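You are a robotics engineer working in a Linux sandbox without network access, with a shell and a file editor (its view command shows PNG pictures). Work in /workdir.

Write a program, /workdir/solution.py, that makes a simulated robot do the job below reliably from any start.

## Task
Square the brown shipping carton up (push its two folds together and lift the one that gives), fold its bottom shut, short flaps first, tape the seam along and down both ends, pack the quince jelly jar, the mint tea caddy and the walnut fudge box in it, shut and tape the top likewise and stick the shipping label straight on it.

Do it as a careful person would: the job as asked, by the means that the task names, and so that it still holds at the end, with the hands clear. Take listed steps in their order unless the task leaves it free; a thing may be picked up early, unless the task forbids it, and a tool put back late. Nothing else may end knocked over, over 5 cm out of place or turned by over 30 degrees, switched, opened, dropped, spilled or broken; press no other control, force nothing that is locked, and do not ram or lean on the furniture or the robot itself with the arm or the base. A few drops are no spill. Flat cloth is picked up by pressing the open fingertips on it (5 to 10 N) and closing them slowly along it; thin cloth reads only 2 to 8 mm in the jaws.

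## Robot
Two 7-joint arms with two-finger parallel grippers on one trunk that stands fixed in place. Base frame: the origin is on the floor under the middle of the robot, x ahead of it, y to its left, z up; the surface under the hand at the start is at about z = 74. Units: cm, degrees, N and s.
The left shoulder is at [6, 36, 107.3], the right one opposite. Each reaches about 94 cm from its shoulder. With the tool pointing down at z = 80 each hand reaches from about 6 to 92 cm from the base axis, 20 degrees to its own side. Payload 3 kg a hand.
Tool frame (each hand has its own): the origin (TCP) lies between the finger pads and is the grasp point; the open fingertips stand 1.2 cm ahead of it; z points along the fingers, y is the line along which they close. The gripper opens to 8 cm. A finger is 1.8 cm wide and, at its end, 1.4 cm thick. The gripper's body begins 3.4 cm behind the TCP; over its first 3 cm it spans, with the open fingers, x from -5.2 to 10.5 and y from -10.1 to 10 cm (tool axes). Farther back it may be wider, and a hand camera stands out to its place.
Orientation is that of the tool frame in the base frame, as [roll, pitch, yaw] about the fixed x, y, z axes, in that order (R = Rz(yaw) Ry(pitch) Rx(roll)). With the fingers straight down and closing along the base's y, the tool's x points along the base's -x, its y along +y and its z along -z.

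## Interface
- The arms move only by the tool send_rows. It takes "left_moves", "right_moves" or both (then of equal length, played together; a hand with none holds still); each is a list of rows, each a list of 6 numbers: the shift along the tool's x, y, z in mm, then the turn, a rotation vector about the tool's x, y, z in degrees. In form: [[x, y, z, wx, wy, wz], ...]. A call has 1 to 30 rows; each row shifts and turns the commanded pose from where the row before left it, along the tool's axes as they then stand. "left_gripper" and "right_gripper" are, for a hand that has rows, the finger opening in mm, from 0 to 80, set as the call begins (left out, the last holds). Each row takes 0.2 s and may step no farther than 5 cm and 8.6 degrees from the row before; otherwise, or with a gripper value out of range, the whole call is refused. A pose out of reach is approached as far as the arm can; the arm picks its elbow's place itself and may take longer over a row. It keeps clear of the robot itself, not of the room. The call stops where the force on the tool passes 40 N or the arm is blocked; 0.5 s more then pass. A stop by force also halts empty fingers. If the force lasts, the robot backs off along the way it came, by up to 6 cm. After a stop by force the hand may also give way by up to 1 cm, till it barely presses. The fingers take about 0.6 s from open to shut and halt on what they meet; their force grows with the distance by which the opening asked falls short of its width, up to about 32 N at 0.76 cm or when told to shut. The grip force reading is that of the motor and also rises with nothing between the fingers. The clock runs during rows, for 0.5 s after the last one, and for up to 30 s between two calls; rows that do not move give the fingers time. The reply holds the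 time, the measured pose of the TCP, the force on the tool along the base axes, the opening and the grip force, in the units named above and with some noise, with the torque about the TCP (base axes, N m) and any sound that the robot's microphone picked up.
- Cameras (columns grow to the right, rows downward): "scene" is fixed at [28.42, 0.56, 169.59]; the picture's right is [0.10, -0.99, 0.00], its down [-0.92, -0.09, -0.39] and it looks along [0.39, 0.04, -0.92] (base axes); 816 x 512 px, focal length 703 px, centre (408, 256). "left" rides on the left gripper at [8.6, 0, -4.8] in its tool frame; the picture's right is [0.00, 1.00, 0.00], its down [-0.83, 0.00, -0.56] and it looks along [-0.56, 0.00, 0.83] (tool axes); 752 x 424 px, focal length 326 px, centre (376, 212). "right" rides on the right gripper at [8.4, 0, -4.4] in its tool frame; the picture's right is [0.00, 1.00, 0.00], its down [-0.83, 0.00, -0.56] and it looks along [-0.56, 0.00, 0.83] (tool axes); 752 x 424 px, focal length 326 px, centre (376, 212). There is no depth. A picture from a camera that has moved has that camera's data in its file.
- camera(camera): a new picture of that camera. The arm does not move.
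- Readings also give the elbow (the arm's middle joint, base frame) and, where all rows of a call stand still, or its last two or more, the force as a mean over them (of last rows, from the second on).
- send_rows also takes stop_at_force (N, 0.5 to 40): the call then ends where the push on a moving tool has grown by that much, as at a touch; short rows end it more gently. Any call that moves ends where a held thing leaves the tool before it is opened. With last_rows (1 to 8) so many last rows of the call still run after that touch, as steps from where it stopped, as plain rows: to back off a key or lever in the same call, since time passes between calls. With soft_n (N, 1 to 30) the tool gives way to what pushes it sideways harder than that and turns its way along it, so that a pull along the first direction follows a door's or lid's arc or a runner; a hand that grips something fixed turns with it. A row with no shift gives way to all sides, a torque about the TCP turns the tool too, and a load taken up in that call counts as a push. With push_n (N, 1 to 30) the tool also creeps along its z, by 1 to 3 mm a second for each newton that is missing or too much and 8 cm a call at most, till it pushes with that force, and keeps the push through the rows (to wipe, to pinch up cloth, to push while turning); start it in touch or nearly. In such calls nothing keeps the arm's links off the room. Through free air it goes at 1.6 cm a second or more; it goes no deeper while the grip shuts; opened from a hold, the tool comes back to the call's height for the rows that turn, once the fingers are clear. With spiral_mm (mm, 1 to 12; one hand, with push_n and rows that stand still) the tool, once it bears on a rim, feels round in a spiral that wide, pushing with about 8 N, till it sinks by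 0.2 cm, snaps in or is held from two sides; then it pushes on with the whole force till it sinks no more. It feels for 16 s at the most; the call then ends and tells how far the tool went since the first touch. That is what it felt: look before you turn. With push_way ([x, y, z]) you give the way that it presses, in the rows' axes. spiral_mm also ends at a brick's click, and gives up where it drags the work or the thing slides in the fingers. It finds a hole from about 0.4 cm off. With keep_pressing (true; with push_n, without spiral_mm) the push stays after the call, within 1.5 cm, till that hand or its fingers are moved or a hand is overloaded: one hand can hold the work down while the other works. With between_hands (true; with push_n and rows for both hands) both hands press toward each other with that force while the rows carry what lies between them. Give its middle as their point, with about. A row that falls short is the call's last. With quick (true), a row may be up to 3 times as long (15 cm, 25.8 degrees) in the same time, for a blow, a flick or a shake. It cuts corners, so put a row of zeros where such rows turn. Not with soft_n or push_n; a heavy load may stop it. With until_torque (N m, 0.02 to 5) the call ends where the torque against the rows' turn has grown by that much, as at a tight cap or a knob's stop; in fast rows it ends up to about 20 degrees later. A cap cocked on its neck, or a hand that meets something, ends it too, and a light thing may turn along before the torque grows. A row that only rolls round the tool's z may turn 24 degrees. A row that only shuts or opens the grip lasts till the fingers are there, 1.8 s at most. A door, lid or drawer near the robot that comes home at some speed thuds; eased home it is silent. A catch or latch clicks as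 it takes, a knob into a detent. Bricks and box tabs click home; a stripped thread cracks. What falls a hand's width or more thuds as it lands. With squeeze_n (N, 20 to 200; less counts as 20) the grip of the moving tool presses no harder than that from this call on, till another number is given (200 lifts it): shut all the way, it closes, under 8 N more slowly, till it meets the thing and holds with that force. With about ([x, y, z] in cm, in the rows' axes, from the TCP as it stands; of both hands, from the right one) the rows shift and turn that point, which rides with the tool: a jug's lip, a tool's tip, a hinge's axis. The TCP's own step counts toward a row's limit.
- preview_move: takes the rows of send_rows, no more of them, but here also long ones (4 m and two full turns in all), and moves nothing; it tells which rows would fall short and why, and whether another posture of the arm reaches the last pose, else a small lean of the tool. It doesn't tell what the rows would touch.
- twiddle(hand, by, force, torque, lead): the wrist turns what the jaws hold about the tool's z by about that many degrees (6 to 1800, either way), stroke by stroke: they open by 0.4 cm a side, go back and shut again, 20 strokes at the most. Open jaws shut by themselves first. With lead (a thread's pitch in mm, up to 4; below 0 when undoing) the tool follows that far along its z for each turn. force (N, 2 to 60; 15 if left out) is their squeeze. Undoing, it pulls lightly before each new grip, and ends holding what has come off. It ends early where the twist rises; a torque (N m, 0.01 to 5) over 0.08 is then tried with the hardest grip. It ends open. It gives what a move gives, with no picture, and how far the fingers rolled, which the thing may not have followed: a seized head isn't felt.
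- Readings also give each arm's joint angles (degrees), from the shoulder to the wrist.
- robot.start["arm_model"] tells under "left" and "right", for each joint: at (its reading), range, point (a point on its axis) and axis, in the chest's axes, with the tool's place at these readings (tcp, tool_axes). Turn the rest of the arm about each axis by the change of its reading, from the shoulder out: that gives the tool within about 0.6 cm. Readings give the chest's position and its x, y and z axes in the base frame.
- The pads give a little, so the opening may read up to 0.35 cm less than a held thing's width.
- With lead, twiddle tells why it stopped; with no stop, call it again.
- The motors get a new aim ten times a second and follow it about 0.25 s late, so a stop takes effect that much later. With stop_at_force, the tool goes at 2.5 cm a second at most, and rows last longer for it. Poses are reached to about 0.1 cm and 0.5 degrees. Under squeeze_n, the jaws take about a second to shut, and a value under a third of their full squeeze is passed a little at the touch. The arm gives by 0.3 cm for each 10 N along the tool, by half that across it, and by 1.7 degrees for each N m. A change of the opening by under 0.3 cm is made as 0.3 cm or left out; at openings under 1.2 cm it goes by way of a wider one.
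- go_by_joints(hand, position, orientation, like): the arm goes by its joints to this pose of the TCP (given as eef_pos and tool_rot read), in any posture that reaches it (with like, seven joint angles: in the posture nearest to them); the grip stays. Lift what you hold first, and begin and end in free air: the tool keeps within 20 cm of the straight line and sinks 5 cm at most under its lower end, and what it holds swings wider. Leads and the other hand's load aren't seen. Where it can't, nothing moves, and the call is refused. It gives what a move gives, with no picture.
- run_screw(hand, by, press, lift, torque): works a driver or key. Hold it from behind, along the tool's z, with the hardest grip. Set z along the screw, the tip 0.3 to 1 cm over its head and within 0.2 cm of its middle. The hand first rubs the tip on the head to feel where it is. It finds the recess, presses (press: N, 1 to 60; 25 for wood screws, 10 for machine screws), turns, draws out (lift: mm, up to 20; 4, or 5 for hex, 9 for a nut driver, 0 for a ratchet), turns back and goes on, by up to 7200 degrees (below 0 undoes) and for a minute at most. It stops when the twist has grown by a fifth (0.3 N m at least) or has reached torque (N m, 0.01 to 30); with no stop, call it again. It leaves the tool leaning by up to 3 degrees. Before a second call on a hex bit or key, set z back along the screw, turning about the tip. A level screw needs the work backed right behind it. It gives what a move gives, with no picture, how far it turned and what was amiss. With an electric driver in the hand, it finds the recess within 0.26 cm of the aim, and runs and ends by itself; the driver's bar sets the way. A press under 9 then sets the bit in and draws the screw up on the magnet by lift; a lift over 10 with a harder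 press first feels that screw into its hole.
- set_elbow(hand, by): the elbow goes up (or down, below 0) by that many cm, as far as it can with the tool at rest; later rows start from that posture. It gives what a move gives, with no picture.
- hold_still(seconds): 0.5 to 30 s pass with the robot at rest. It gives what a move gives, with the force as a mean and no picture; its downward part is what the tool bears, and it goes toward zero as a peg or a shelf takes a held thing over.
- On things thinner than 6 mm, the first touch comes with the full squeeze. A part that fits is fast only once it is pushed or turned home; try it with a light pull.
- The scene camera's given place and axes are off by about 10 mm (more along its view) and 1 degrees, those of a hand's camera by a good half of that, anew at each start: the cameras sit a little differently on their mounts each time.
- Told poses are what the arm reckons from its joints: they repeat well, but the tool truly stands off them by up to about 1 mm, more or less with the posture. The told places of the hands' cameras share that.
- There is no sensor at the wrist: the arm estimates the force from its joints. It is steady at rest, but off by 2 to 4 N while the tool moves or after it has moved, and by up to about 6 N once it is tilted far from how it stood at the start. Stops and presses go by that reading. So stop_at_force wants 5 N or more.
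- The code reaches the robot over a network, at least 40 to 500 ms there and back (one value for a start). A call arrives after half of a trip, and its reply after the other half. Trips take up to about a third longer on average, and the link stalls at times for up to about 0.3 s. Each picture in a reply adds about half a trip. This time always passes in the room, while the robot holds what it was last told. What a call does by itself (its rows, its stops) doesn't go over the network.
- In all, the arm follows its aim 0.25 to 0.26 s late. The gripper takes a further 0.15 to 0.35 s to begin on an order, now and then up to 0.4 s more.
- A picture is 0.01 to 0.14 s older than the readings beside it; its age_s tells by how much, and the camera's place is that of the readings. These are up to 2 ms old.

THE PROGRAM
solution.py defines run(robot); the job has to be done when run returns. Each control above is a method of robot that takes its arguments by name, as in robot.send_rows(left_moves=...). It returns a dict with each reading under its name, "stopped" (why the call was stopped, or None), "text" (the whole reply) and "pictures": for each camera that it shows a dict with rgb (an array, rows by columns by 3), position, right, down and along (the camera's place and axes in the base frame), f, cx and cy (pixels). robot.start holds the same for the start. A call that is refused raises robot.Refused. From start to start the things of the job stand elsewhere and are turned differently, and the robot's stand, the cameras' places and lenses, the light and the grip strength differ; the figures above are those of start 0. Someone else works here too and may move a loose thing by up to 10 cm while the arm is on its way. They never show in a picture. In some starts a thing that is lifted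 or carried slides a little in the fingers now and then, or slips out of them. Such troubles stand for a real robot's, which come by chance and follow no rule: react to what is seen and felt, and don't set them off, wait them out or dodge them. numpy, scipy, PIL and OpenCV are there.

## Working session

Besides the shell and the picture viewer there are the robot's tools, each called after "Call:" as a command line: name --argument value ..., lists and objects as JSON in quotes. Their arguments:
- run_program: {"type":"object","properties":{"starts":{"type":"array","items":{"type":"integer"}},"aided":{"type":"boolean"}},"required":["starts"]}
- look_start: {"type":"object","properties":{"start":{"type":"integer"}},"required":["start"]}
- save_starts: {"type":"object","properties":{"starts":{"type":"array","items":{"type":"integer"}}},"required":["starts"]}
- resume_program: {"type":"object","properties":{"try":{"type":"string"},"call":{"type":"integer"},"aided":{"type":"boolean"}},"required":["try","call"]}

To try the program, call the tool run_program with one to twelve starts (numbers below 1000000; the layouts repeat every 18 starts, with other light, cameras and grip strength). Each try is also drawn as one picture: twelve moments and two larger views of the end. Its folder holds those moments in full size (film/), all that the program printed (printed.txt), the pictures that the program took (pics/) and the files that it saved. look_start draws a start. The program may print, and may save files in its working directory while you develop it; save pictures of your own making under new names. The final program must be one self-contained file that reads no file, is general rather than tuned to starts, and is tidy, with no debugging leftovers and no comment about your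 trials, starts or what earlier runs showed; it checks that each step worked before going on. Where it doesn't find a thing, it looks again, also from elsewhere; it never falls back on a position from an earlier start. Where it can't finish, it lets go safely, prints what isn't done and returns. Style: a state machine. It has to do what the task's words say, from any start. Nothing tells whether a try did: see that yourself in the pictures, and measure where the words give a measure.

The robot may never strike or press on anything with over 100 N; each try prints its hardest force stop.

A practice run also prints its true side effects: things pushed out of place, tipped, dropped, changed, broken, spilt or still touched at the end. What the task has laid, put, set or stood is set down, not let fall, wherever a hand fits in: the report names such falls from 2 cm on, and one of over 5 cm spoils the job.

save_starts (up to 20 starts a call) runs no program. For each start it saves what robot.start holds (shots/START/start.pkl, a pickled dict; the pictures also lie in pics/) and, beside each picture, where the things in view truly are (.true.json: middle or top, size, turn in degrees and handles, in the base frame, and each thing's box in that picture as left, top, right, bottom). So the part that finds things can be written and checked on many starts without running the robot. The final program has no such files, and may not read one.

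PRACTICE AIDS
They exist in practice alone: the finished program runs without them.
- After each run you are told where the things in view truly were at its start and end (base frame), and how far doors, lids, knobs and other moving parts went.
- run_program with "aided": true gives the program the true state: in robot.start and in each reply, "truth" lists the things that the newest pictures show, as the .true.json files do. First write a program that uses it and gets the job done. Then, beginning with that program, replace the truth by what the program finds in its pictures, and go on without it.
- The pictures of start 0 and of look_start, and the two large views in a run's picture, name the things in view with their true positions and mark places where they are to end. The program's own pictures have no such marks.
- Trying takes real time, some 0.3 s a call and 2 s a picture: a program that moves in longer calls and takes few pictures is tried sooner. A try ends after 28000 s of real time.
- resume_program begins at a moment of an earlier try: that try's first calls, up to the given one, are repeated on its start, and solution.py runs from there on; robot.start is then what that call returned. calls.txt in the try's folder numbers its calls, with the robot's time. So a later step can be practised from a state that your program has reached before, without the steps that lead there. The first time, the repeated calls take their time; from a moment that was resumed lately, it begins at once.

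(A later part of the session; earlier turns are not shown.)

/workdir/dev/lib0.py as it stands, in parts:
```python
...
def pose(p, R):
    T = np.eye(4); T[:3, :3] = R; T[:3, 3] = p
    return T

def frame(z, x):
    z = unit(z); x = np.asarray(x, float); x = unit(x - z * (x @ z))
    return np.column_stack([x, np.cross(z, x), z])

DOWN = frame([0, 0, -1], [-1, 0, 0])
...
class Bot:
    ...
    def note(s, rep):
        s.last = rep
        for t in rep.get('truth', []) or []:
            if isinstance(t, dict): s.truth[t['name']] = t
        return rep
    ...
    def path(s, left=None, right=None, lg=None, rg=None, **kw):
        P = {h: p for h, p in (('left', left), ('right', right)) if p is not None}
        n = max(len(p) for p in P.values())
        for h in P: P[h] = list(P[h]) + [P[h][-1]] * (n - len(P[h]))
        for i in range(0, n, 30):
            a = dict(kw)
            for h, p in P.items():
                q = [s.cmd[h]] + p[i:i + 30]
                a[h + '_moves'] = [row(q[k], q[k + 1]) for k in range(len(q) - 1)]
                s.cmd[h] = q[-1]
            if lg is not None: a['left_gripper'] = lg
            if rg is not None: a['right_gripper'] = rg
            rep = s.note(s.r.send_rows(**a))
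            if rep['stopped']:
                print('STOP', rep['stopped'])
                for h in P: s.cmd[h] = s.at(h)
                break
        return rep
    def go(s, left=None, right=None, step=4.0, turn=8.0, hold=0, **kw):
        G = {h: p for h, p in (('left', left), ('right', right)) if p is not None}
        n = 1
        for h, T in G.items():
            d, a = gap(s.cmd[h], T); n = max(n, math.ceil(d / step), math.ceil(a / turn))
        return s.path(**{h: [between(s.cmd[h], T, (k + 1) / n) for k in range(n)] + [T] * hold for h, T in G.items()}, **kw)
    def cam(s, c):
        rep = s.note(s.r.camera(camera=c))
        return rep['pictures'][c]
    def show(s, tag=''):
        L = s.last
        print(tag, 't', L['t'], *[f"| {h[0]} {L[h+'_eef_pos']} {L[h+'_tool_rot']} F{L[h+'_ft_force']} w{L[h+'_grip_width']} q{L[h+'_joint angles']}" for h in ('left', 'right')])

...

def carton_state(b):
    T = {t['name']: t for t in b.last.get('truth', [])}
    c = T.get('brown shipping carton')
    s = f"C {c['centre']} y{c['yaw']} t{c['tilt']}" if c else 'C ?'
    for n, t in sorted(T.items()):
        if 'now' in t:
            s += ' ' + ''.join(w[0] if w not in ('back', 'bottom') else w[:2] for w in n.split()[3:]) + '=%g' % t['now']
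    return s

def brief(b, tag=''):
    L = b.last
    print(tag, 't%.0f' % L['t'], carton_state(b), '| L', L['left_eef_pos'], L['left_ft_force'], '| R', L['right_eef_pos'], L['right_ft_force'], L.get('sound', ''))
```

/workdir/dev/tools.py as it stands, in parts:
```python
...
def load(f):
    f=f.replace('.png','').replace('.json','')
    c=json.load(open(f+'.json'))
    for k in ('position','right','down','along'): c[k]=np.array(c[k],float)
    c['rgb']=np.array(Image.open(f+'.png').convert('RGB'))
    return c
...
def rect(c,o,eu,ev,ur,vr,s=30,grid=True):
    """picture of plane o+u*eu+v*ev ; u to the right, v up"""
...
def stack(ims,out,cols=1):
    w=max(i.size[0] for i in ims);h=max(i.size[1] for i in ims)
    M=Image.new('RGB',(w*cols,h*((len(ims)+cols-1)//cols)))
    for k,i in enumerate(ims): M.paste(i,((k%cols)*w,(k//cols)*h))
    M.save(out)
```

```bash
cd /workdir; head -7 runs/005_start14/printed.txt | cut -c1-300; ls runs/005_start14/pics/*scene.png | head -4; python3 - <<'E'
import sys,re; sys.path.insert(0,'dev')
from tools import *
from scipy.spatial.transform import Rotation as Rot
L=open('runs/005_start14/printed.txt').read().split('\n')
fs=sorted(glob.glob('runs/005_start14/pics/*scene.png'))[1:3]
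ims=[]
for i,f in enumerate(fs):
    m=re.findall(r'\[([^\]]*)\]',L[i]);p=np.array(eval(m[0]));R=Rot.from_euler('xyz',eval(m[1]),degrees=True).as_matrix()
    c=load(f)
    ims.append(rect(c,p,R[:,0] if i==0 else R[:,1],-R[:,2],(-13,14),(-3,16),28))
stack(ims,'tmp/a.png',2)
E
```

```text
 t 3.6 | l [51.8, 18.11, 96.02] [179.8, 0.0, -142.7] F[0.4, -0.2, 0.0] w8.01 q[12.3, -0.4, 9.1, 137.0, -0.1, 43.6, 58.7] | r [58.97, -25.81, 102.53] [180.0, 0.0, 180.0] F[-0.4, -0.7, -0.5] w8.01 q[6.2, 1.4, 4.7, 123.9, -0.2, 54.6, 11.0]
 t 8.6 | l [51.8, 18.08, 96.03] [179.9, -0.1, 127.4] F[0.1, 0.2, 0.4] w8.01 q[12.5, -0.4, 8.9, 137.0, -0.1, 43.5, -31.1] | r [58.97, -25.81, 102.53] [180.0, 0.0, 180.0] F[-0.5, -0.6, -0.4] w8.01 q[6.2, 1.4, 4.7, 123.9, -0.2, 54.6, 11.0]
STOP stopped in row 7 (right hand): the force on the tool changed by as much as was asked; the commanded pose now lies on the row's line, as far along as the tool got
touch t16 C [69.2, -3.5, 74.2] y-90.0 t0 babof=0 batf=0 baw=178 fbof=0 ftf=0 lbof=0 ltf=0 lw=2 rbof=-0 | L [54.92, 30.02, 105.1] [0.3, 0.9, 0.0] | R [69.25, -11.48, 76.54] [-0.3, -0.7, 1.4] 
dragged t18 C [69.2, -3.4, 74.2] y-90.0 t0 babof=0 batf=0 baw=178 fbof=0 ftf=0 lbof=0 ltf=0 lw=2 rbof=-0 | L [54.92, 30.02, 105.1] [0.3, 1.0, 0.1] | R [69.17, -8.01, 76.54] [-1.3, -1.1, 0.5] 
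 t21 C [69.2, -3.4, 74.2] y-90.0 t0 babof=0 batf=0 baw=178 fbof=0 ftf=0 lbof=0 ltf=0 lw=2 rbof=-0 | L [54.92, 30.02, 105.1] [0.5, 0.7, 1.5] | R [69.19, -8.0, 91.99] [-1.2, -0.8, 0.2] 
 t 24.6 | l [69.08, 9.06, 92.21] [180.0, -0.1, -90.1] F[-0.3, -0.1, 1.1] w5.01 q[21.0, 33.0, 2.4, 93.9, -1.5, 53.2, 113.8] | r [66.62, -31.79, 89.89] [180.0, 0.1, 180.0] F[-0.7, 0.3, 1.1] w0.0 q[1.4, 22.8, 2.7, 114.5, -1.6, 42.6, 5.0]
runs/005_start14/pics/000_scene.png
runs/005_start14/pics/002_scene.png
runs/005_start14/pics/005_scene.png
runs/005_start14/pics/014_scene.png
```

View /workdir/tmp/a.png

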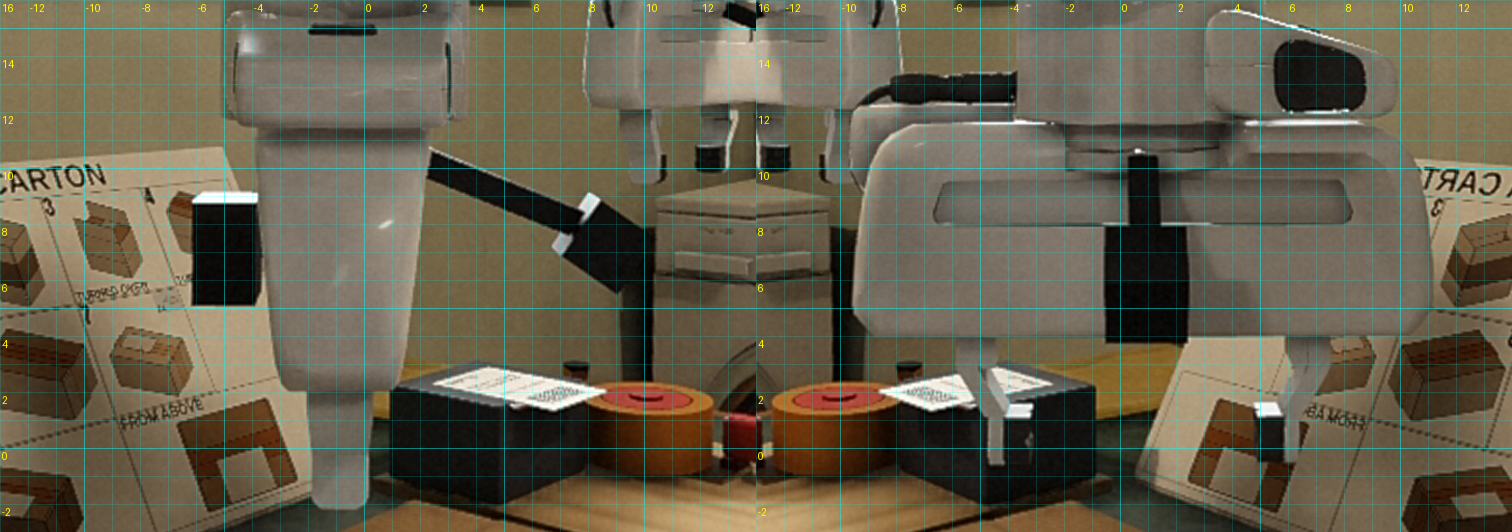

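```bash
cd /workdir; cat > dev/e3.py <<'E'
def run(robot):
    b = Bot(robot)
    c = np.array(b.truth['brown shipping carton']['centre'])
    b.go(right=pose([c[0], c[1] - 8, 92], DOWN), left=pose([55, 30, 105], DOWN), rg=70)
    b.go(right=pose([c[0], c[1] - 8, 77.2], DOWN), step=2)
    b.go(right=pose([c[0], c[1] - 8, 76.0], DOWN), step=.2, stop_at_force=6); brief(b, 'touch')
    T = b.cmd['right'].copy(); T[2, 3] -= 0.2
    b.go(right=T, step=.5); brief(b, 'press')
    T = T.copy(); T[1, 3] += 3.5
    b.go(right=T, step=.5); brief(b, 'dragged')
    T = T.copy(); T[2, 3] = 92; b.go(right=T); b.cam('scene'); b.note(robot.hold_still(seconds=.5)); brief(b)
    c = np.array(b.truth['brown shipping carton']['centre'])
    RL = frame([0, 0, -1], [0, -1, 0])
    yl = c[1] + 11.3; yr = c[1] - 26.3
    b.go(left=pose([c[0], yl + 1.2, 92], RL), right=pose([c[0] - 2.5, yr - 2.0, 90], DOWN), lg=50, rg=0); b.show()
    b.go(left=pose([c[0], yl + 1.2, 75.4], RL), right=pose([c[0] - 2.5, yr - 2.0, 75.4], DOWN), step=1.5); brief(b, 'down')
    b.cam('scene'); b.cam('left'); b.cam('right')
    b.go(right=pose([c[0] - 2.5, yr + 1.5, 75.4], DOWN), step=.2, stop_at_force=7); brief(b, 'push')
    y0 = b.cmd['right'][1, 3]
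    for a in (0, 2, 4, 8, 12, 16, 20):
        t = math.radians(a)
        b.go(right=pose([c[0] - 2.5, y0 + 0.15 + 15 * (1 - math.cos(t)), 75.4 + 15 * math.sin(t)], DOWN), step=.5); brief(b, 'arc %g' % a)
    b.cam('scene'); b.cam('left'); b.cam('right')
    T = b.cmd['right'].copy(); T[1, 3] -= 2; b.go(right=T); brief(b, 'released')
    b.note(robot.hold_still(seconds=5)); brief(b, 'later')
    b.cam('scene')
E
cat dev/lib0.py dev/e3.py > solution.py
```

```text
(no output)
```

Call:
run_program --starts '[14]' --aided true

```text
start 14: the program ran to its end; ended at 42 s after 27 calls; force stops 1, the hardest at 41 N; side effects: none; picture: runs/006_start14/film.png
truly, at the start (base frame, cm): brown shipping carton middle [69.2, -3.5, 74.2], turned -90.0 degrees; quince jelly jar middle [59.7, 19.7, 78.7], turned -90.0 degrees; brown shipping carton inside top [64.7, -3.5, 81.8], turned -90.0 degrees; mint tea caddy middle [69.2, 19.7, 78.9], turned -90.0 degrees; walnut fudge box middle [78.7, 19.8, 77.2], turned -90.0 degrees; shipping label middle [77.9, -37.9, 82.7], turned -94.0 degrees; brown shipping carton right bottom flap middle [60.7, -22.0, 74.4], turned to -0.0 degrees (shut 90.0, open 0.0); brown shipping carton back bottom flap middle [60.3, -18.5, 75.1], turned to 0.0 degrees (shut 90.0, open 0.0); brown shipping carton back wall middle [69.2, -18.5, 75.1], turned to 178.0 degrees (shut 90.0, open 0.0); gift board middle [69.2, 19.7, 74.6], turned -90.0 degrees; brown shipping carton back top flap middle [78.1, -18.5, 75.1], turned to 0.0 degrees (shut 90.0, open 0.0); brown shipping carton left bottom flap middle [60.7, 0.0, 74.8], turned to 0.0 degrees (shut 90.0, open 0.0); label feeder middle [80.5, -38.1, 78.9], turned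 -94.0 degrees; mailing board middle [70.5, -44.6, 74.6], turned -94.0 degrees; brown shipping carton front bottom flap middle [60.3, -3.5, 74.2], turned to 0.0 degrees (shut 90.0, open 0.0); red tape gun middle [68.7, -49.7, 78.1], turned -4.0 degrees
truly, at the end (base frame, cm): brown shipping carton middle [69.3, -1.8, 74.2], turned -90.0 degrees; quince jelly jar middle [59.7, 19.7, 78.7], turned -90.0 degrees; brown shipping carton inside top [64.8, -1.8, 81.8], turned -90.0 degrees; mint tea caddy middle [69.2, 19.7, 78.9], turned -90.0 degrees; walnut fudge box middle [78.7, 19.8, 77.2], turned -90.0 degrees; shipping label middle [77.9, -38.0, 82.7], turned -93.0 degrees; gift board middle [69.2, 19.7, 74.6], turned -90.0 degrees; brown shipping carton left wall middle [69.3, 1.7, 74.8], turned to 2.0 degrees (shut 90.0, open 0.0); brown shipping carton right wall middle [69.2, -20.3, 74.4], turned to 2.0 degrees (shut 90.0, open 0.0); brown shipping carton left top flap middle [77.8, 1.7, 74.8], turned to 0.0 degrees (shut 90.0, open 0.0); brown shipping carton left bottom flap middle [60.8, 1.8, 74.8], turned to 0.0 degrees (shut 90.0, open 0.0); brown shipping carton right bottom flap middle [60.7, -20.2, 74.4], turned to -0.0 degrees (shut 90.0, open 0.0); brown shipping carton back wall middle [69.2, -16.8, 75.1], turned to 178.0 degrees (shut 90.0, open 0.0); mailing board middle [70.5, -44.8, 74.6], turned -93.0 degrees; brown shipping carton front bottom flap middle [60.4, -1.7, 74.2], turned to 0.0 degrees (shut 90.0, open 0.0); label feeder middle [80.5, -38.1, 78.9], turned -93.0 degrees
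truly, parts that move: brown shipping carton right bottom flap turns from 90 (shut) to 0 (open) degrees: -0 at the start, -0 to -0 on the way, -0 at the end; brown shipping carton back bottom flap turns from 90 (shut) to 0 (open) degrees: 0 at the start, 0 to 0 on the way, 0 at the end; brown shipping carton back wall turns from 90 (shut) to 0 (open) degrees: 178 at the start, 178 to 178 on the way, 178 at the end; brown shipping carton back top flap turns from 90 (shut) to 0 (open) degrees: 0 at the start, 0 to 0 on the way, 0 at the end; brown shipping carton left bottom flap turns from 90 (shut) to 0 (open) degrees: 0 at the start, 0 to 0 on the way, 0 at the end; brown shipping carton front bottom flap turns from 90 (shut) to 0 (open) degrees: 0 at the start, 0 to 0 on the way, 0 at the end; brown shipping carton left wall turns from 90 (shut) to 0 (open) degrees: 2 at the start, 2 to 2 on the way, 2 at the end; brown shipping carton front top flap turns from 90 (shut) to 0 (open) degrees: 0 at the start, 0 to 0 on the way, 0 at the end
2, 52.2, 111.9] | r [66.77, -30.1, 89.97] [-179.9, 0.0, 179.9] F[-1.3, -0.4, -0.1] w0.0 q[2.6, 23.2, 3.1, 113.8, -1.9, 43.0, 6.9]
STOP stopped in row 12 (right hand): the force on the tool passed its limit at 41 N (the readings are from after the stop); the commanded pose is now the measured one
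down t20 C [69.3, -1.8, 74.2] y-90.0 t0 babof=0 baw=178 fbof=0 ftf=0 lbof=0 ltf=0 lw=2 rbof=-0 | L [69.32, 10.84, 76.58] [-0.5, 0.7, -0.6] | R [66.82, -29.96, 76.47] [-1.6, -3.6, 4.3] 
STOP stopped in row 4 (right hand): the force on the tool changed by as much as was asked; the commanded pose now lies on the row's line, as far along as the tool got
push t23 C [69.3, -1.8, 74.2] y-90.0 t0 babof=0 baw=178 fbof=0 lbof=0 ltf=0 lw=2 rbof=-0 rw=2 | L [69.34, 10.82, 76.65] [-0.3, -0.1, 0.0] | R [66.79, -29.78, 76.46] [-0.7, 0.1, 1.2] 
arc 0 t25 C [69.3, -1.8, 74.2] y-90.0 t0 babof=0 baw=178 fbof=0 lbof=0 ltf=0 lw=2 rbof=-0 rw=2 | L [69.29, 10.83, 76.7] [-0.2, -0.1, 0.0] | R [66.8, -29.78, 76.44] [-9.6, -2.6, 24.9] 
arc 2 t26 C [69.3, -1.8, 74.2] y-90.0 t0 babof=0 baw=178 fbof=0 lbof=0 ltf=0 lw=2 rbof=-0 rw=2 | L [69.31, 10.82, 76.68] [-0.2, 0.0, 0.0] | R [66.8, -29.78, 76.45] [-5.3, -2.6, 14.8] 
arc 4 t27 C [69.3, -1.8, 74.2] y-90.0 t0 babof=0 baw=178 fbof=0 lbof=0 ltf=0 lw=2 rbof=-0 rw=2 | L [69.33, 10.81, 76.65] [-0.1, -0.1, 0.0] | R [66.81, -29.74, 76.46] [-2.5, -1.8, 3.9] 
arc 8 t29 C [69.3, -1.8, 74.2] y-90.0 t0 babof=0 baw=178 fbof=0 lbof=0 ltf=0 lw=2 rbof=-0 rw=2 | L [69.34, 10.82, 76.64] [-0.2, -0.1, -0.1] | R [66.77, -29.55, 77.42] [-0.4, -0.1, -0.2] 
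arc 12 t30 C [69.3, -1.8, 74.2] y-90.0 t0 babof=0 baw=178 fbof=0 lbof=0 ltf=0 lw=2 rbof=-0 rw=2 | L [69.34, 10.81, 76.65] [-0.4, 0.2, -0.1] | R [66.77, -29.4, 78.41] [-0.4, -1.7, 0.2] 
arc 16 t32 C [69.3, -1.8, 74.2] y-90.0 t0 babof=0 baw=178 fbof=0 lbof=0 ltf=0 lw=2 rbof=-0 rw=2 | L [69.33, 10.81, 76.65] [-0.3, 0.4, -0.1] | R [66.74, -29.09, 79.39] [-1.2, -1.3, 0.2] 
arc 20 t33 C [69.3, -1.8, 74.2] y-90.0 t0 babof=0 baw=178 fbof=0 lbof=0 ltf=0 lw=2 rbof=-0 rw=2 | L [69.34, 10.82, 76.65] [-0.3, 0.4, -0.1] | R [66.78, -28.8, 80.42] [-1.2, -0.3, -0.1] 
released t35 C [69.3, -1.8, 74.2] y-90.0 t0 babof=0 baw=178 fbof=0 lbof=0 ltf=0 lw=2 rbof=-0 rw=2 | L [69.34, 10.84, 76.66] [0.2, 0.4, -0.3] | R [66.79, -30.7, 80.44] [-1.5, -0.6, 0.4] 
later t41 C [69.3, -1.8, 74.2] y-90.0 t0 babof=0 baw=178 fbof=0 lbof=0 ltf=0 lw=2 rbof=-0 rw=2 | L [69.34, 10.81, 76.65] [-0.3, 0.3, -0.2] | R [66.78, -30.79, 80.43] [-1.0, -0.3, 0.0]
```

```bash
cd /workdir; head -6 runs/006_start14/printed.txt | cut -c1-230;  python3 - <<'E'
from PIL import Image
import glob
fs=sorted(glob.glob('runs/006_start14/pics/*right.png'))
print(fs)
Image.open(fs[2]).crop((226,200,526,424)).resize((900,672),Image.BICUBIC).save('tmp/a.png')
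E
```

```text
STOP stopped in row 7 (right hand): the force on the tool changed by as much as was asked; the commanded pose now lies on the row's line, as far along as the tool got
touch t7 C [69.2, -3.5, 74.2] y-90.0 t0 babof=0 batf=0 baw=178 fbof=0 ftf=0 lbof=0 ltf=0 lw=2 rbof=-0 | L [55.01, 29.97, 104.96] [-0.4, 0.3, -0.2] | R [69.26, -11.49, 76.53] [-1.3, 0.5, 1.3] 
press t8 C [69.2, -3.5, 74.2] y-90.0 t0 babof=0 batf=0 baw=178 fbof=0 ftf=0 lbof=0 ltf=0 lw=2 rbof=-0 | L [55.01, 29.98, 104.96] [-0.4, 0.3, -0.2] | R [69.27, -11.48, 76.53] [0.1, 1.3, 3.8] 
dragged t10 C [69.3, -1.8, 74.2] y-90.0 t0 babof=0 batf=0 baw=178 fbof=0 ftf=0 lbof=0 ltf=0 lw=2 rbof=-0 | L [55.0, 29.97, 104.97] [-0.4, 0.3, -0.2] | R [69.2, -8.07, 76.53] [-0.8, -3.0, 5.0] 
 t13 C [69.3, -1.8, 74.2] y-90.0 t0 babof=0 batf=0 baw=178 fbof=0 ftf=0 lbof=0 ltf=0 lw=2 rbof=-0 | L [55.01, 29.97, 104.96] [0.4, -0.8, 0.0] | R [69.21, -7.96, 91.96] [-1.2, -1.3, 0.7] 
 t 17.2 | l [69.35, 10.79, 92.01] [-179.8, 0.1, -89.9] F[-0.4, 0.5, 0.7] w5.01 q[21.7, 32.3, 0.0, 95.3, -0.2, 52.2, 111.9] | r [66.77, -30.1, 89.97] [-179.9, 0.0, 179.9] F[-1.3, -0.4, -0.1] w0.0 q[2.6, 23.2, 3.1, 113.8, -1.9, 43.0
['runs/006_start14/pics/000_right.png', 'runs/006_start14/pics/015_right.png', 'runs/006_start14/pics/028_right.png']
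```

View /workdir/tmp/a.png

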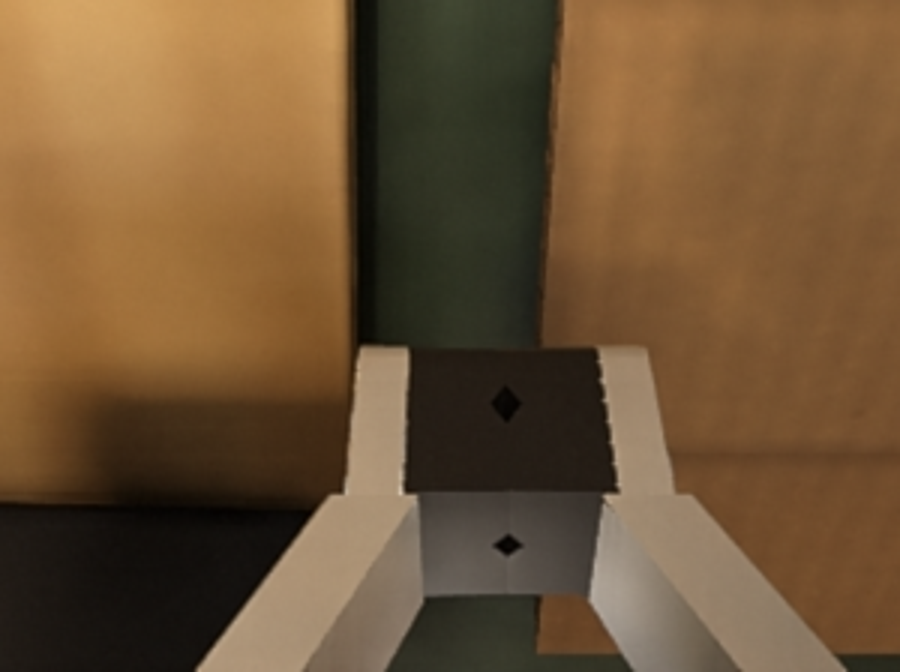

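```bash
cd /workdir; sed -i 's/T\[2, 3\] -= 0.2/T[2, 3] -= 0.55/; s/T\[1, 3\] += 3.5/T[1, 3] += 1.5/' dev/e3.py
python3 - <<'E'
s=open('/workdir/dev/lib0.py').read()
s=s.replace("print('STOP', rep['stopped'])","print('STOP', rep['stopped'][:75])")
s=s[:s.index('def carton_state')]+'''
ORDER = ['right wall', 'back wall', 'left wall'] + [f'{w} {e} flap' for e in ('bottom', 'top') for w in ('left', 'right', 'front', 'back')]
def carton_state(b):
    T = {t['name']: t for t in b.last.get('truth', [])}
    c = T.get('brown shipping carton')
    s = f"C{c['centre']} y{c['yaw']:g} t{c['tilt']}".replace(', ', ',') if c else 'C?'
    v = [('%d' % T['brown shipping carton ' + n]['now']) if 'brown shipping carton ' + n in T else '-' for n in ORDER]
    return s + ' W ' + ','.join(v[:3]) + ' B ' + ','.join(v[3:7]) + ' T ' + ','.join(v[7:])

def brief(b, tag=''):
    L = b.last
    f = lambda v: ','.join('%.1f' % x for x in v)
    snd = [l for l in L['text'].split('\\n') if 'sound' in l or 'hear' in l]
    print(tag, carton_state(b), '|L', f(L['left_eef_pos']), 'F', f(L['left_ft_force']), '|R', f(L['right_eef_pos']), 'F', f(L['right_ft_force']), *snd)
'''
open('/workdir/dev/lib0.py','w').write(s)
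E
cat dev/lib0.py dev/e3.py > solution.py
```

```text
(no output)
```

Call:
run_program --starts '[6]' --aided true

```text
start 6: the program ran to its end; ended at 41 s after 27 calls; force stops 0; side effects: none; picture: runs/007_start6/film.png
truly, at the start (base frame, cm): brown shipping carton middle [69.2, 1.5, 74.2], turned -90.0 degrees; quince jelly jar middle [60.0, 26.1, 78.7], turned -101.0 degrees; brown shipping carton inside top [64.7, 1.5, 81.8], turned -90.0 degrees; mint tea caddy middle [69.3, 24.3, 78.9], turned -101.0 degrees; walnut fudge box middle [78.6, 22.5, 77.2], turned -101.0 degrees; shipping label middle [77.7, -34.9, 82.7], turned -90.0 degrees; brown shipping carton back bottom flap middle [60.3, -13.5, 75.1], turned to 0.0 degrees (shut 90.0, open 0.0); gift board middle [69.3, 24.3, 74.6], turned -101.0 degrees; brown shipping carton back wall middle [69.2, -13.5, 75.1], turned to 178.0 degrees (shut 90.0, open 0.0); brown shipping carton front bottom flap middle [60.3, 1.5, 74.2], turned to 0.0 degrees (shut 90.0, open 0.0); brown shipping carton left bottom flap middle [60.7, 5.0, 74.8], turned to 0.0 degrees (shut 90.0, open 0.0); brown shipping carton back top flap middle [78.1, -13.5, 75.1], turned to 0.0 degrees (shut 90.0, open 0.0); brown shipping carton left wall middle [69.2, 5.0, 74.8], turned to 2.0 degrees (shut 90.0, open 0.0); label feeder middle [80.3, -34.9, 78.9], turned -90.0 degrees; brown shipping carton front top flap middle [78.1, 1.5, 74.2], turned to 0.0 degrees (shut 90.0, open 0.0); mailing board middle [70.6, -42.1, 74.6], turned -90.0 degrees
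truly, at the end (base frame, cm): quince jelly jar middle [60.0, 26.1, 78.7], turned -101.0 degrees; brown shipping carton inside top [65.1, 3.4, 81.9], turned -90.0 degrees; walnut fudge box middle [78.6, 22.5, 77.2], turned -101.0 degrees; shipping label middle [77.7, -34.9, 82.7], turned -90.0 degrees; brown shipping carton left wall middle [69.6, 6.8, 74.8], turned to 2.0 degrees (shut 90.0, open 0.0); gift board middle [69.3, 24.3, 74.6], turned -101.0 degrees; brown shipping carton right wall middle [69.5, -15.2, 74.4], turned to 2.0 degrees (shut 90.0, open 0.0); brown shipping carton left bottom flap middle [61.1, 6.9, 74.8], turned to 0.1 degrees (shut 90.0, open 0.0); brown shipping carton left top flap middle [78.1, 6.8, 74.8], turned to 0.1 degrees (shut 90.0, open 0.0); brown shipping carton right bottom flap middle [61.0, -15.1, 74.4], turned to 0.0 degrees (shut 90.0, open 0.0); brown shipping carton back wall middle [69.5, -11.7, 75.1], turned to 178.0 degrees (shut 90.0, open 0.0); brown shipping carton front bottom flap middle [60.7, 3.4, 74.2], turned to -0.0 degrees (shut 90.0, open 0.0); brown shipping carton front top flap middle [78.5, 3.3, 74.2], turned to -0.0 degrees (shut 90.0, open 0.0); brown shipping carton back bottom flap middle [60.6, -11.6, 75.1], turned to 0.2 degrees (shut 90.0, open 0.0); label feeder middle [80.3, -34.9, 78.9], turned -90.0 degrees; brown shipping carton back top flap middle [78.4, -11.7, 75.1], turned to 0.2 degrees (shut 90.0, open 0.0)
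truly, parts that move: brown shipping carton back bottom flap turns from 90 (shut) to 0 (open) degrees: 0 at the start, 0 to 0.2 on the way, 0.2 at the end; brown shipping carton back wall turns from 90 (shut) to 0 (open) degrees: 178 at the start, 177.9 to 178 on the way, 178 at the end; brown shipping carton front bottom flap turns from 90 (shut) to 0 (open) degrees: 0 at the start, 0 to 0 on the way, -0 at the end; brown shipping carton left bottom flap turns from 90 (shut) to 0 (open) degrees: 0 at the start, 0 to 0.1 on the way, 0.1 at the end; brown shipping carton back top flap turns from 90 (shut) to 0 (open) degrees: 0 at the start, 0 to 0.2 on the way, 0.2 at the end; brown shipping carton left wall turns from 90 (shut) to 0 (open) degrees: 2 at the start, 2 to 2.1 on the way, 2 at the end; brown shipping carton front top flap turns from 90 (shut) to 0 (open) degrees: 0 at the start, 0 to 0 on the way, -0 at the end; brown shipping carton left top flap turns from 90 (shut) to 0 (open) degrees: 0 at the start, 0 to 0.1 on the way, 0.1 at the end
STOP stopped in row 7 (right hand): the force on the tool changed by as much as 
touch C[69.2,1.5,74.2] y-90 t0 W -,178,2 B 0,-,0,0 T 0,-,0,0 |L 55.0,30.0,105.0 F -0.3,-0.5,0.2 |R 69.2,-6.5,76.5 F 0.5,-0.5,0.7
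press C[69.3,1.5,74.2] y-90 t0 W -,178,2 B 0,-,0,0 T 0,-,0,0 |L 54.9,30.0,105.0 F -0.3,-0.4,0.2 |R 69.2,-6.4,76.5 F -1.4,-0.9,10.6
dragged C[69.4,2.6,74.2] y-90 t0 W -,178,2 B 0,-,0,0 T 0,-,0,0 |L 54.9,30.0,105.0 F -0.3,-0.5,0.2 |R 69.4,-5.2,76.5 F -0.9,-5.4,10.8
 C[69.4,2.6,74.2] y-90 t0 W -,178,2 B 0,-,0,0 T 0,-,0,0 |L 55.0,30.0,105.0 F 0.8,0.0,0.5 |R 69.1,-5.0,92.0 F 0.4,0.6,0.1
 t 15.7 | l [69.38, 15.15, 92.04] [179.9, 0.2, -90.0] F[-0.1, 0.4, 0.9] w5.0 q[17.9, 30.1, 0.4, 98.9, -0.5, 51.2, 108.6] | r [66.84, -25.65, 89.92] [179.8, 0.1, -179.8] F[1.4, 0.6, -0.1] w0.0 q[7.9, 24.2, 1.8, 112.3, -0.8, 43.4, 10.0]
down C[69.4,2.6,74.2] y-90 t0 W -,178,2 B 0,-,0,0 T 0,-,0,- |L 69.4,15.1,75.5 F -0.4,-0.3,1.6 |R 66.9,-25.8,75.3 F 0.6,0.3,0.1
STOP stopped in row 14 (right hand): the force on the tool changed by as much as
push C? W 2,178,2 B 0,0,0,0 T 0,-,0,0 |L 69.4,15.4,75.5 F -0.1,-0.4,0.5 |R 66.9,-23.8,75.3 F 1.6,-0.9,-0.7
arc 0 C? W 2,178,2 B 0,0,0,0 T 0,-,0,0 |L 69.4,15.4,75.5 F 0.1,0.6,0.3 |R 66.8,-23.8,75.3 F 1.2,-2.1,-1.0
arc 2 C? W 2,178,2 B 0,0,0,0 T 0,-,0,0 |L 69.4,15.5,75.4 F 0.1,1.1,0.6 |R 66.8,-23.7,75.9 F 0.8,-3.0,-2.0
arc 4 C? W 2,178,2 B 0,0,0,0 T 0,-,0,0 |L 69.4,15.5,75.4 F 0.0,1.5,0.6 |R 66.9,-23.7,76.4 F 0.3,-3.0,-2.3
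arc 8 C? W 2,178,2 B 0,0,0,0 T 0,-,0,0 |L 69.4,15.5,75.4 F 0.3,1.4,0.5 |R 66.9,-23.6,77.5 F 0.2,-1.8,-1.8
arc 12 C? W 2,178,2 B 0,0,0,0 T 0,-,0,0 |L 69.4,15.5,75.4 F 0.0,2.5,0.6 |R 66.9,-23.5,78.5 F 0.1,-3.4,-2.4
arc 16 C? W 2,177,2 B 0,0,0,0 T 0,-,0,0 |L 69.4,15.6,75.4 F -0.1,3.5,0.8 |R 66.9,-23.3,79.6 F 0.0,-5.8,-1.8
arc 20 C? W 2,177,2 B 0,0,0,0 T 0,-,0,0 |L 69.4,15.7,75.5 F -0.8,4.8,0.9 |R 66.9,-23.0,80.6 F -0.9,-6.6,-0.2
released C? W 2,178,2 B 0,0,0,0 T 0,-,0,0 |L 69.4,15.3,75.5 F -0.3,0.0,0.6 |R 66.9,-24.8,80.5 F 0.2,0.0,-0.6
later C? W 2,178,2 B 0,0,0,0 T 0,-,0,0 |L 69.4,15.4,75.5 F -0.3,0.1,0.7 |R 66.9,-24.8,80.5 F 0.3,0.2,-0.5
```

```bash
cd /workdir; cat runs/007_start6/calls.txt | tr '\n' ';'; cat > dev/e4.py <<'E'
def run(robot):
    b = Bot(robot)
    b.cam('scene')
    p = b.cmd['right'][:3, 3].copy()
    for k in range(12):
        p[1] += 0.2; p[2] += 0.1
        b.go(right=pose(p, DOWN), hold=2); brief(b, 'k%d' % k)
        if abs(b.last['right_ft_force'][1]) > 30: break
    b.cam('scene')
    T = b.cmd['right'].copy(); T[1, 3] -= 4; b.go(right=T, step=.5); brief(b, 'released')
    b.note(robot.hold_still(seconds=5)); brief(b, 'later')
E
cat dev/lib0.py dev/e4.py > solution.py
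```

```text
1 2.0 s send_rows;2 4.4 s send_rows;3 6.7 s send_rows;4 7.8 s send_rows;5 9.1 s send_rows;6 10.9 s send_rows;7 11.1 s camera;8 12.5 s hold_still;9 15.7 s send_rows;10 18.8 s send_rows;11 19.1 s camera;12 19.4 s camera;13 19.8 s camera;14 23.7 s send_rows;15 24.6 s send_rows;16 25.8 s send_rows;17 26.9 s send_rows;18 28.2 s send_rows;19 29.6 s send_rows;20 30.9 s send_rows;21 32.2 s send_rows;22 32.5 s camera;23 32.9 s camera;24 33.3 s camera;25 34.5 s send_rows;26 40.3 s hold_still;27 40.6 s camera;
```

Call:
resume_program --try "runs/007_start6" --call 14 --aided true

```text
start 6: the program ran to its end; ended at 49 s after 16 calls; force stops 0; side effects: none; picture: runs/008_start6/film.png
truly, at the start (base frame, cm): brown shipping carton middle [69.2, 1.5, 74.2], turned -90.0 degrees; quince jelly jar middle [60.0, 26.1, 78.7], turned -101.0 degrees; brown shipping carton inside top [64.7, 1.5, 81.8], turned -90.0 degrees; mint tea caddy middle [69.3, 24.3, 78.9], turned -101.0 degrees; walnut fudge box middle [78.6, 22.5, 77.2], turned -101.0 degrees; shipping label middle [77.7, -34.9, 82.7], turned -90.0 degrees; brown shipping carton back bottom flap middle [60.3, -13.5, 75.1], turned to 0.0 degrees (shut 90.0, open 0.0); gift board middle [69.3, 24.3, 74.6], turned -101.0 degrees; brown shipping carton back wall middle [69.2, -13.5, 75.1], turned to 178.0 degrees (shut 90.0, open 0.0); brown shipping carton front bottom flap middle [60.3, 1.5, 74.2], turned to 0.0 degrees (shut 90.0, open 0.0); brown shipping carton left bottom flap middle [60.7, 5.0, 74.8], turned to 0.0 degrees (shut 90.0, open 0.0); brown shipping carton back top flap middle [78.1, -13.5, 75.1], turned to 0.0 degrees (shut 90.0, open 0.0); brown shipping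 carton left wall middle [69.2, 5.0, 74.8], turned to 2.0 degrees (shut 90.0, open 0.0); label feeder middle [80.3, -34.9, 78.9], turned -90.0 degrees; brown shipping carton front top flap middle [78.1, 1.5, 74.2], turned to 0.0 degrees (shut 90.0, open 0.0); mailing board middle [70.6, -42.1, 74.6], turned -90.0 degrees
truly, at the end (base frame, cm): brown shipping carton middle [69.6, 3.4, 74.2], turned -91.0 degrees; quince jelly jar middle [60.0, 26.1, 78.7], turned -101.0 degrees; brown shipping carton inside top [65.1, 3.5, 81.8], turned -91.0 degrees; mint tea caddy middle [69.3, 24.3, 78.9], turned -101.0 degrees; walnut fudge box middle [78.6, 22.5, 77.2], turned -101.0 degrees; shipping label middle [77.7, -34.9, 82.7], turned -90.0 degrees; brown shipping carton left wall middle [69.6, 6.9, 74.8], turned to 2.0 degrees (shut 90.0, open 0.0); gift board middle [69.3, 24.3, 74.6], turned -101.0 degrees; brown shipping carton right wall middle [69.4, -15.1, 74.4], turned to 2.0 degrees (shut 90.0, open 0.0); brown shipping carton left bottom flap middle [61.1, 7.0, 74.8], turned to 0.0 degrees (shut 90.0, open 0.0); brown shipping carton left top flap middle [78.1, 6.8, 74.8], turned to 0.0 degrees (shut 90.0, open 0.0); brown shipping carton right bottom flap middle [60.9, -15.0, 74.4], turned to -0.0 degrees (shut 90.0, open 0.0); brown shipping carton back wall middle [69.4, -11.6, 75.1], turned to 178.0 degrees (shut 90.0, open 0.0); brown shipping carton front bottom flap middle [60.7, 3.5, 74.2], turned to 0.0 degrees (shut 90.0, open 0.0); brown shipping carton front top flap middle [78.4, 3.3, 74.2], turned to 0.0 degrees (shut 90.0, open 0.0); brown shipping carton back bottom flap middle [60.5, -11.5, 75.1], turned to 0.0 degrees (shut 90.0, open 0.0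)
truly, parts that move: brown shipping carton back bottom flap turns from 90 (shut) to 0 (open) degrees: 0 at the start, 0 to 0 on the way, 0 at the end; brown shipping carton back wall turns from 90 (shut) to 0 (open) degrees: 178 at the start, 173.5 to 178 on the way, 178 at the end; brown shipping carton front bottom flap turns from 90 (shut) to 0 (open) degrees: 0 at the start, 0 to 0 on the way, 0 at the end; brown shipping carton left bottom flap turns from 90 (shut) to 0 (open) degrees: 0 at the start, 0 to 0 on the way, 0 at the end; brown shipping carton back top flap turns from 90 (shut) to 0 (open) degrees: 0 at the start, 0 to 0 on the way, 0 at the end; brown shipping carton left wall turns from 90 (shut) to 0 (open) degrees: 2 at the start, 2 to 6.5 on the way, 2 at the end; brown shipping carton front top flap turns from 90 (shut) to 0 (open) degrees: 0 at the start, 0 to 0 on the way, 0 at the end; brown shipping carton left top flap turns from 90 (shut) to 0 (open) degrees: 0 at the start, 0 to 0 on the way, 0 at the end
k0 C[69.6,3.6,74.2] y-91 t0 W -,178,2 B 0,-,0,0 T 0,-,0,0 |L 69.4,15.5,75.5 F -0.1,1.1,0.5 |R 66.9,-23.7,75.3 F 1.3,-2.9,-1.2
k1 C[69.6,3.7,74.2] y-91 t0 W -,178,2 B 0,-,0,0 T 0,-,0,0 |L 69.4,15.6,75.5 F 0.2,2.6,0.9 |R 66.9,-23.6,75.4 F 1.0,-4.7,-0.6
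k2 C[69.6,3.8,74.3] y-91 t0 W -,178,2 B 0,-,0,0 T 0,-,0,0 |L 69.4,15.7,75.4 F -0.4,4.3,1.7 |R 66.8,-23.5,75.5 F 1.0,-5.9,-0.8
k3 C[69.6,3.9,74.3] y-91 t0 W -,178,2 B 0,-,0,0 T 0,-,0,0 |L 69.4,15.8,75.5 F -0.7,5.5,1.5 |R 66.9,-23.4,75.6 F 0.6,-7.8,-1.0
k4 C[69.6,4.0,74.3] y-91 t1 W -,178,2 B 0,-,0,0 T 0,-,0,0 |L 69.5,15.9,75.5 F -0.4,7.7,1.6 |R 66.9,-23.3,75.8 F 0.5,-9.3,-1.6
k5 C[69.6,4.1,74.3] y-91 t1 W -,178,2 B 0,-,0,0 T 0,-,0,0 |L 69.4,16.0,75.5 F -1.1,9.3,1.9 |R 66.9,-23.2,75.8 F 0.5,-10.1,-1.1
k6 C[69.7,4.2,74.4] y-91 t1 W -,178,2 B 0,-,0,0 T 0,-,0,0 |L 69.5,16.0,75.5 F -0.7,10.6,2.5 |R 66.9,-23.1,75.9 F -0.1,-11.9,-1.3
k7 C[69.7,4.2,74.4] y-91 t1 W -,178,2 B 0,-,0,0 T 0,-,0,0 |L 69.5,16.1,75.4 F -1.2,12.6,2.7 |R 66.9,-22.9,76.0 F -0.4,-13.3,-1.4
k8 C[69.7,4.3,74.2] y-91 t0 W -,174,5 B 0,-,0,0 T 0,-,0,0 |L 69.5,16.2,75.4 F -1.3,13.8,2.5 |R 66.9,-22.8,76.1 F -0.4,-15.0,-1.3
k9 C[69.7,4.4,74.2] y-91 t0 W -,174,5 B 0,-,0,0 T 0,-,0,0 |L 69.5,16.3,75.4 F -1.7,14.8,2.8 |R 66.9,-22.8,76.3 F -1.0,-16.5,-1.6
k10 C[69.7,4.5,74.2] y-91 t0 W -,173,6 B 0,-,0,0 T 0,-,0,0 |L 69.5,16.4,75.5 F -1.2,16.5,2.8 |R 66.9,-22.6,76.4 F -0.3,-18.6,-0.5
k11 C[69.7,4.6,74.2] y-91 t0 W -,173,6 B 0,-,0,0 T 0,-,0,0 |L 69.6,16.4,75.4 F -0.8,17.5,2.0 |R 67.0,-22.5,76.5 F -0.5,-20.7,0.1
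released C[69.6,3.4,74.2] y-91 t0 W -,178,2 B 0,-,0,0 T 0,-,0,- |L 69.4,15.4,75.4 F 1.2,0.8,1.0 |R 66.9,-25.4,76.5 F 0.2,1.0,-1.1
later C[69.6,3.4,74.2] y-91 t0 W -,178,2 B 0,-,0,0 T 0,-,0,- |L 69.4,15.4,75.4 F 1.2,0.7,0.9 |R 66.9,-25.4,76.5 F 0.3,1.0,-1.3
```

```bash
cd /workdir; cat > dev/e5.py <<'E'
def run(robot):
    b = Bot(robot)
    c = np.array(b.truth['brown shipping carton']['centre'])
    RL = frame([0, 0, -1], [0, 1, 0]); RR = frame([0, 0, -1], [0, -1, 0])
    yl = c[1] + 11.3; yr = c[1] - 26.3
    xl = c[0] + 4.4; xr = c[0] - 0.3
    b.go(left=pose([xl, yl + 1.2, 92], RL), right=pose([xr, yr - 1.2, 90], RR), lg=78, rg=40); b.show()
    b.go(left=pose([xl, yl + 1.2, 75.4], RL), right=pose([xr, yr - 1.2, 75.4], RR), step=1.5); brief(b, 'down')
    b.cam('scene')
    b.go(right=pose([xr, yr + 1.5, 75.4], RR), step=.2, stop_at_force=7); brief(b, 'push')
    y0 = b.cmd['right'][1, 3]
    def arc(a, pre):
        t = math.radians(a)
        return pose([xr, y0 + pre + 15 * (1 - math.cos(t)), 75.4 + 15 * (math.sin(t) - .035) - min(.8, a / 30)], RR)
    for a, pre in ((2, 1.0), (5, 1.5), (10, 1.5), (16, 1.2), (24, .8), (35, .4), (45, 0), (52, 0)):
        b.go(right=arc(a, pre), step=.5); brief(b, 'arc %g' % a)
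    b.cam('scene')
    for a, pre in ((45, 0), (35, 0), (25, 0), (15, 0), (15, -2)):
        b.go(right=arc(a, pre), step=.5); brief(b, 'back %g' % a)
    b.note(robot.hold_still(seconds=5)); brief(b, 'later')
E
cat dev/lib0.py dev/e5.py > solution.py
```

```text
(no output)
```

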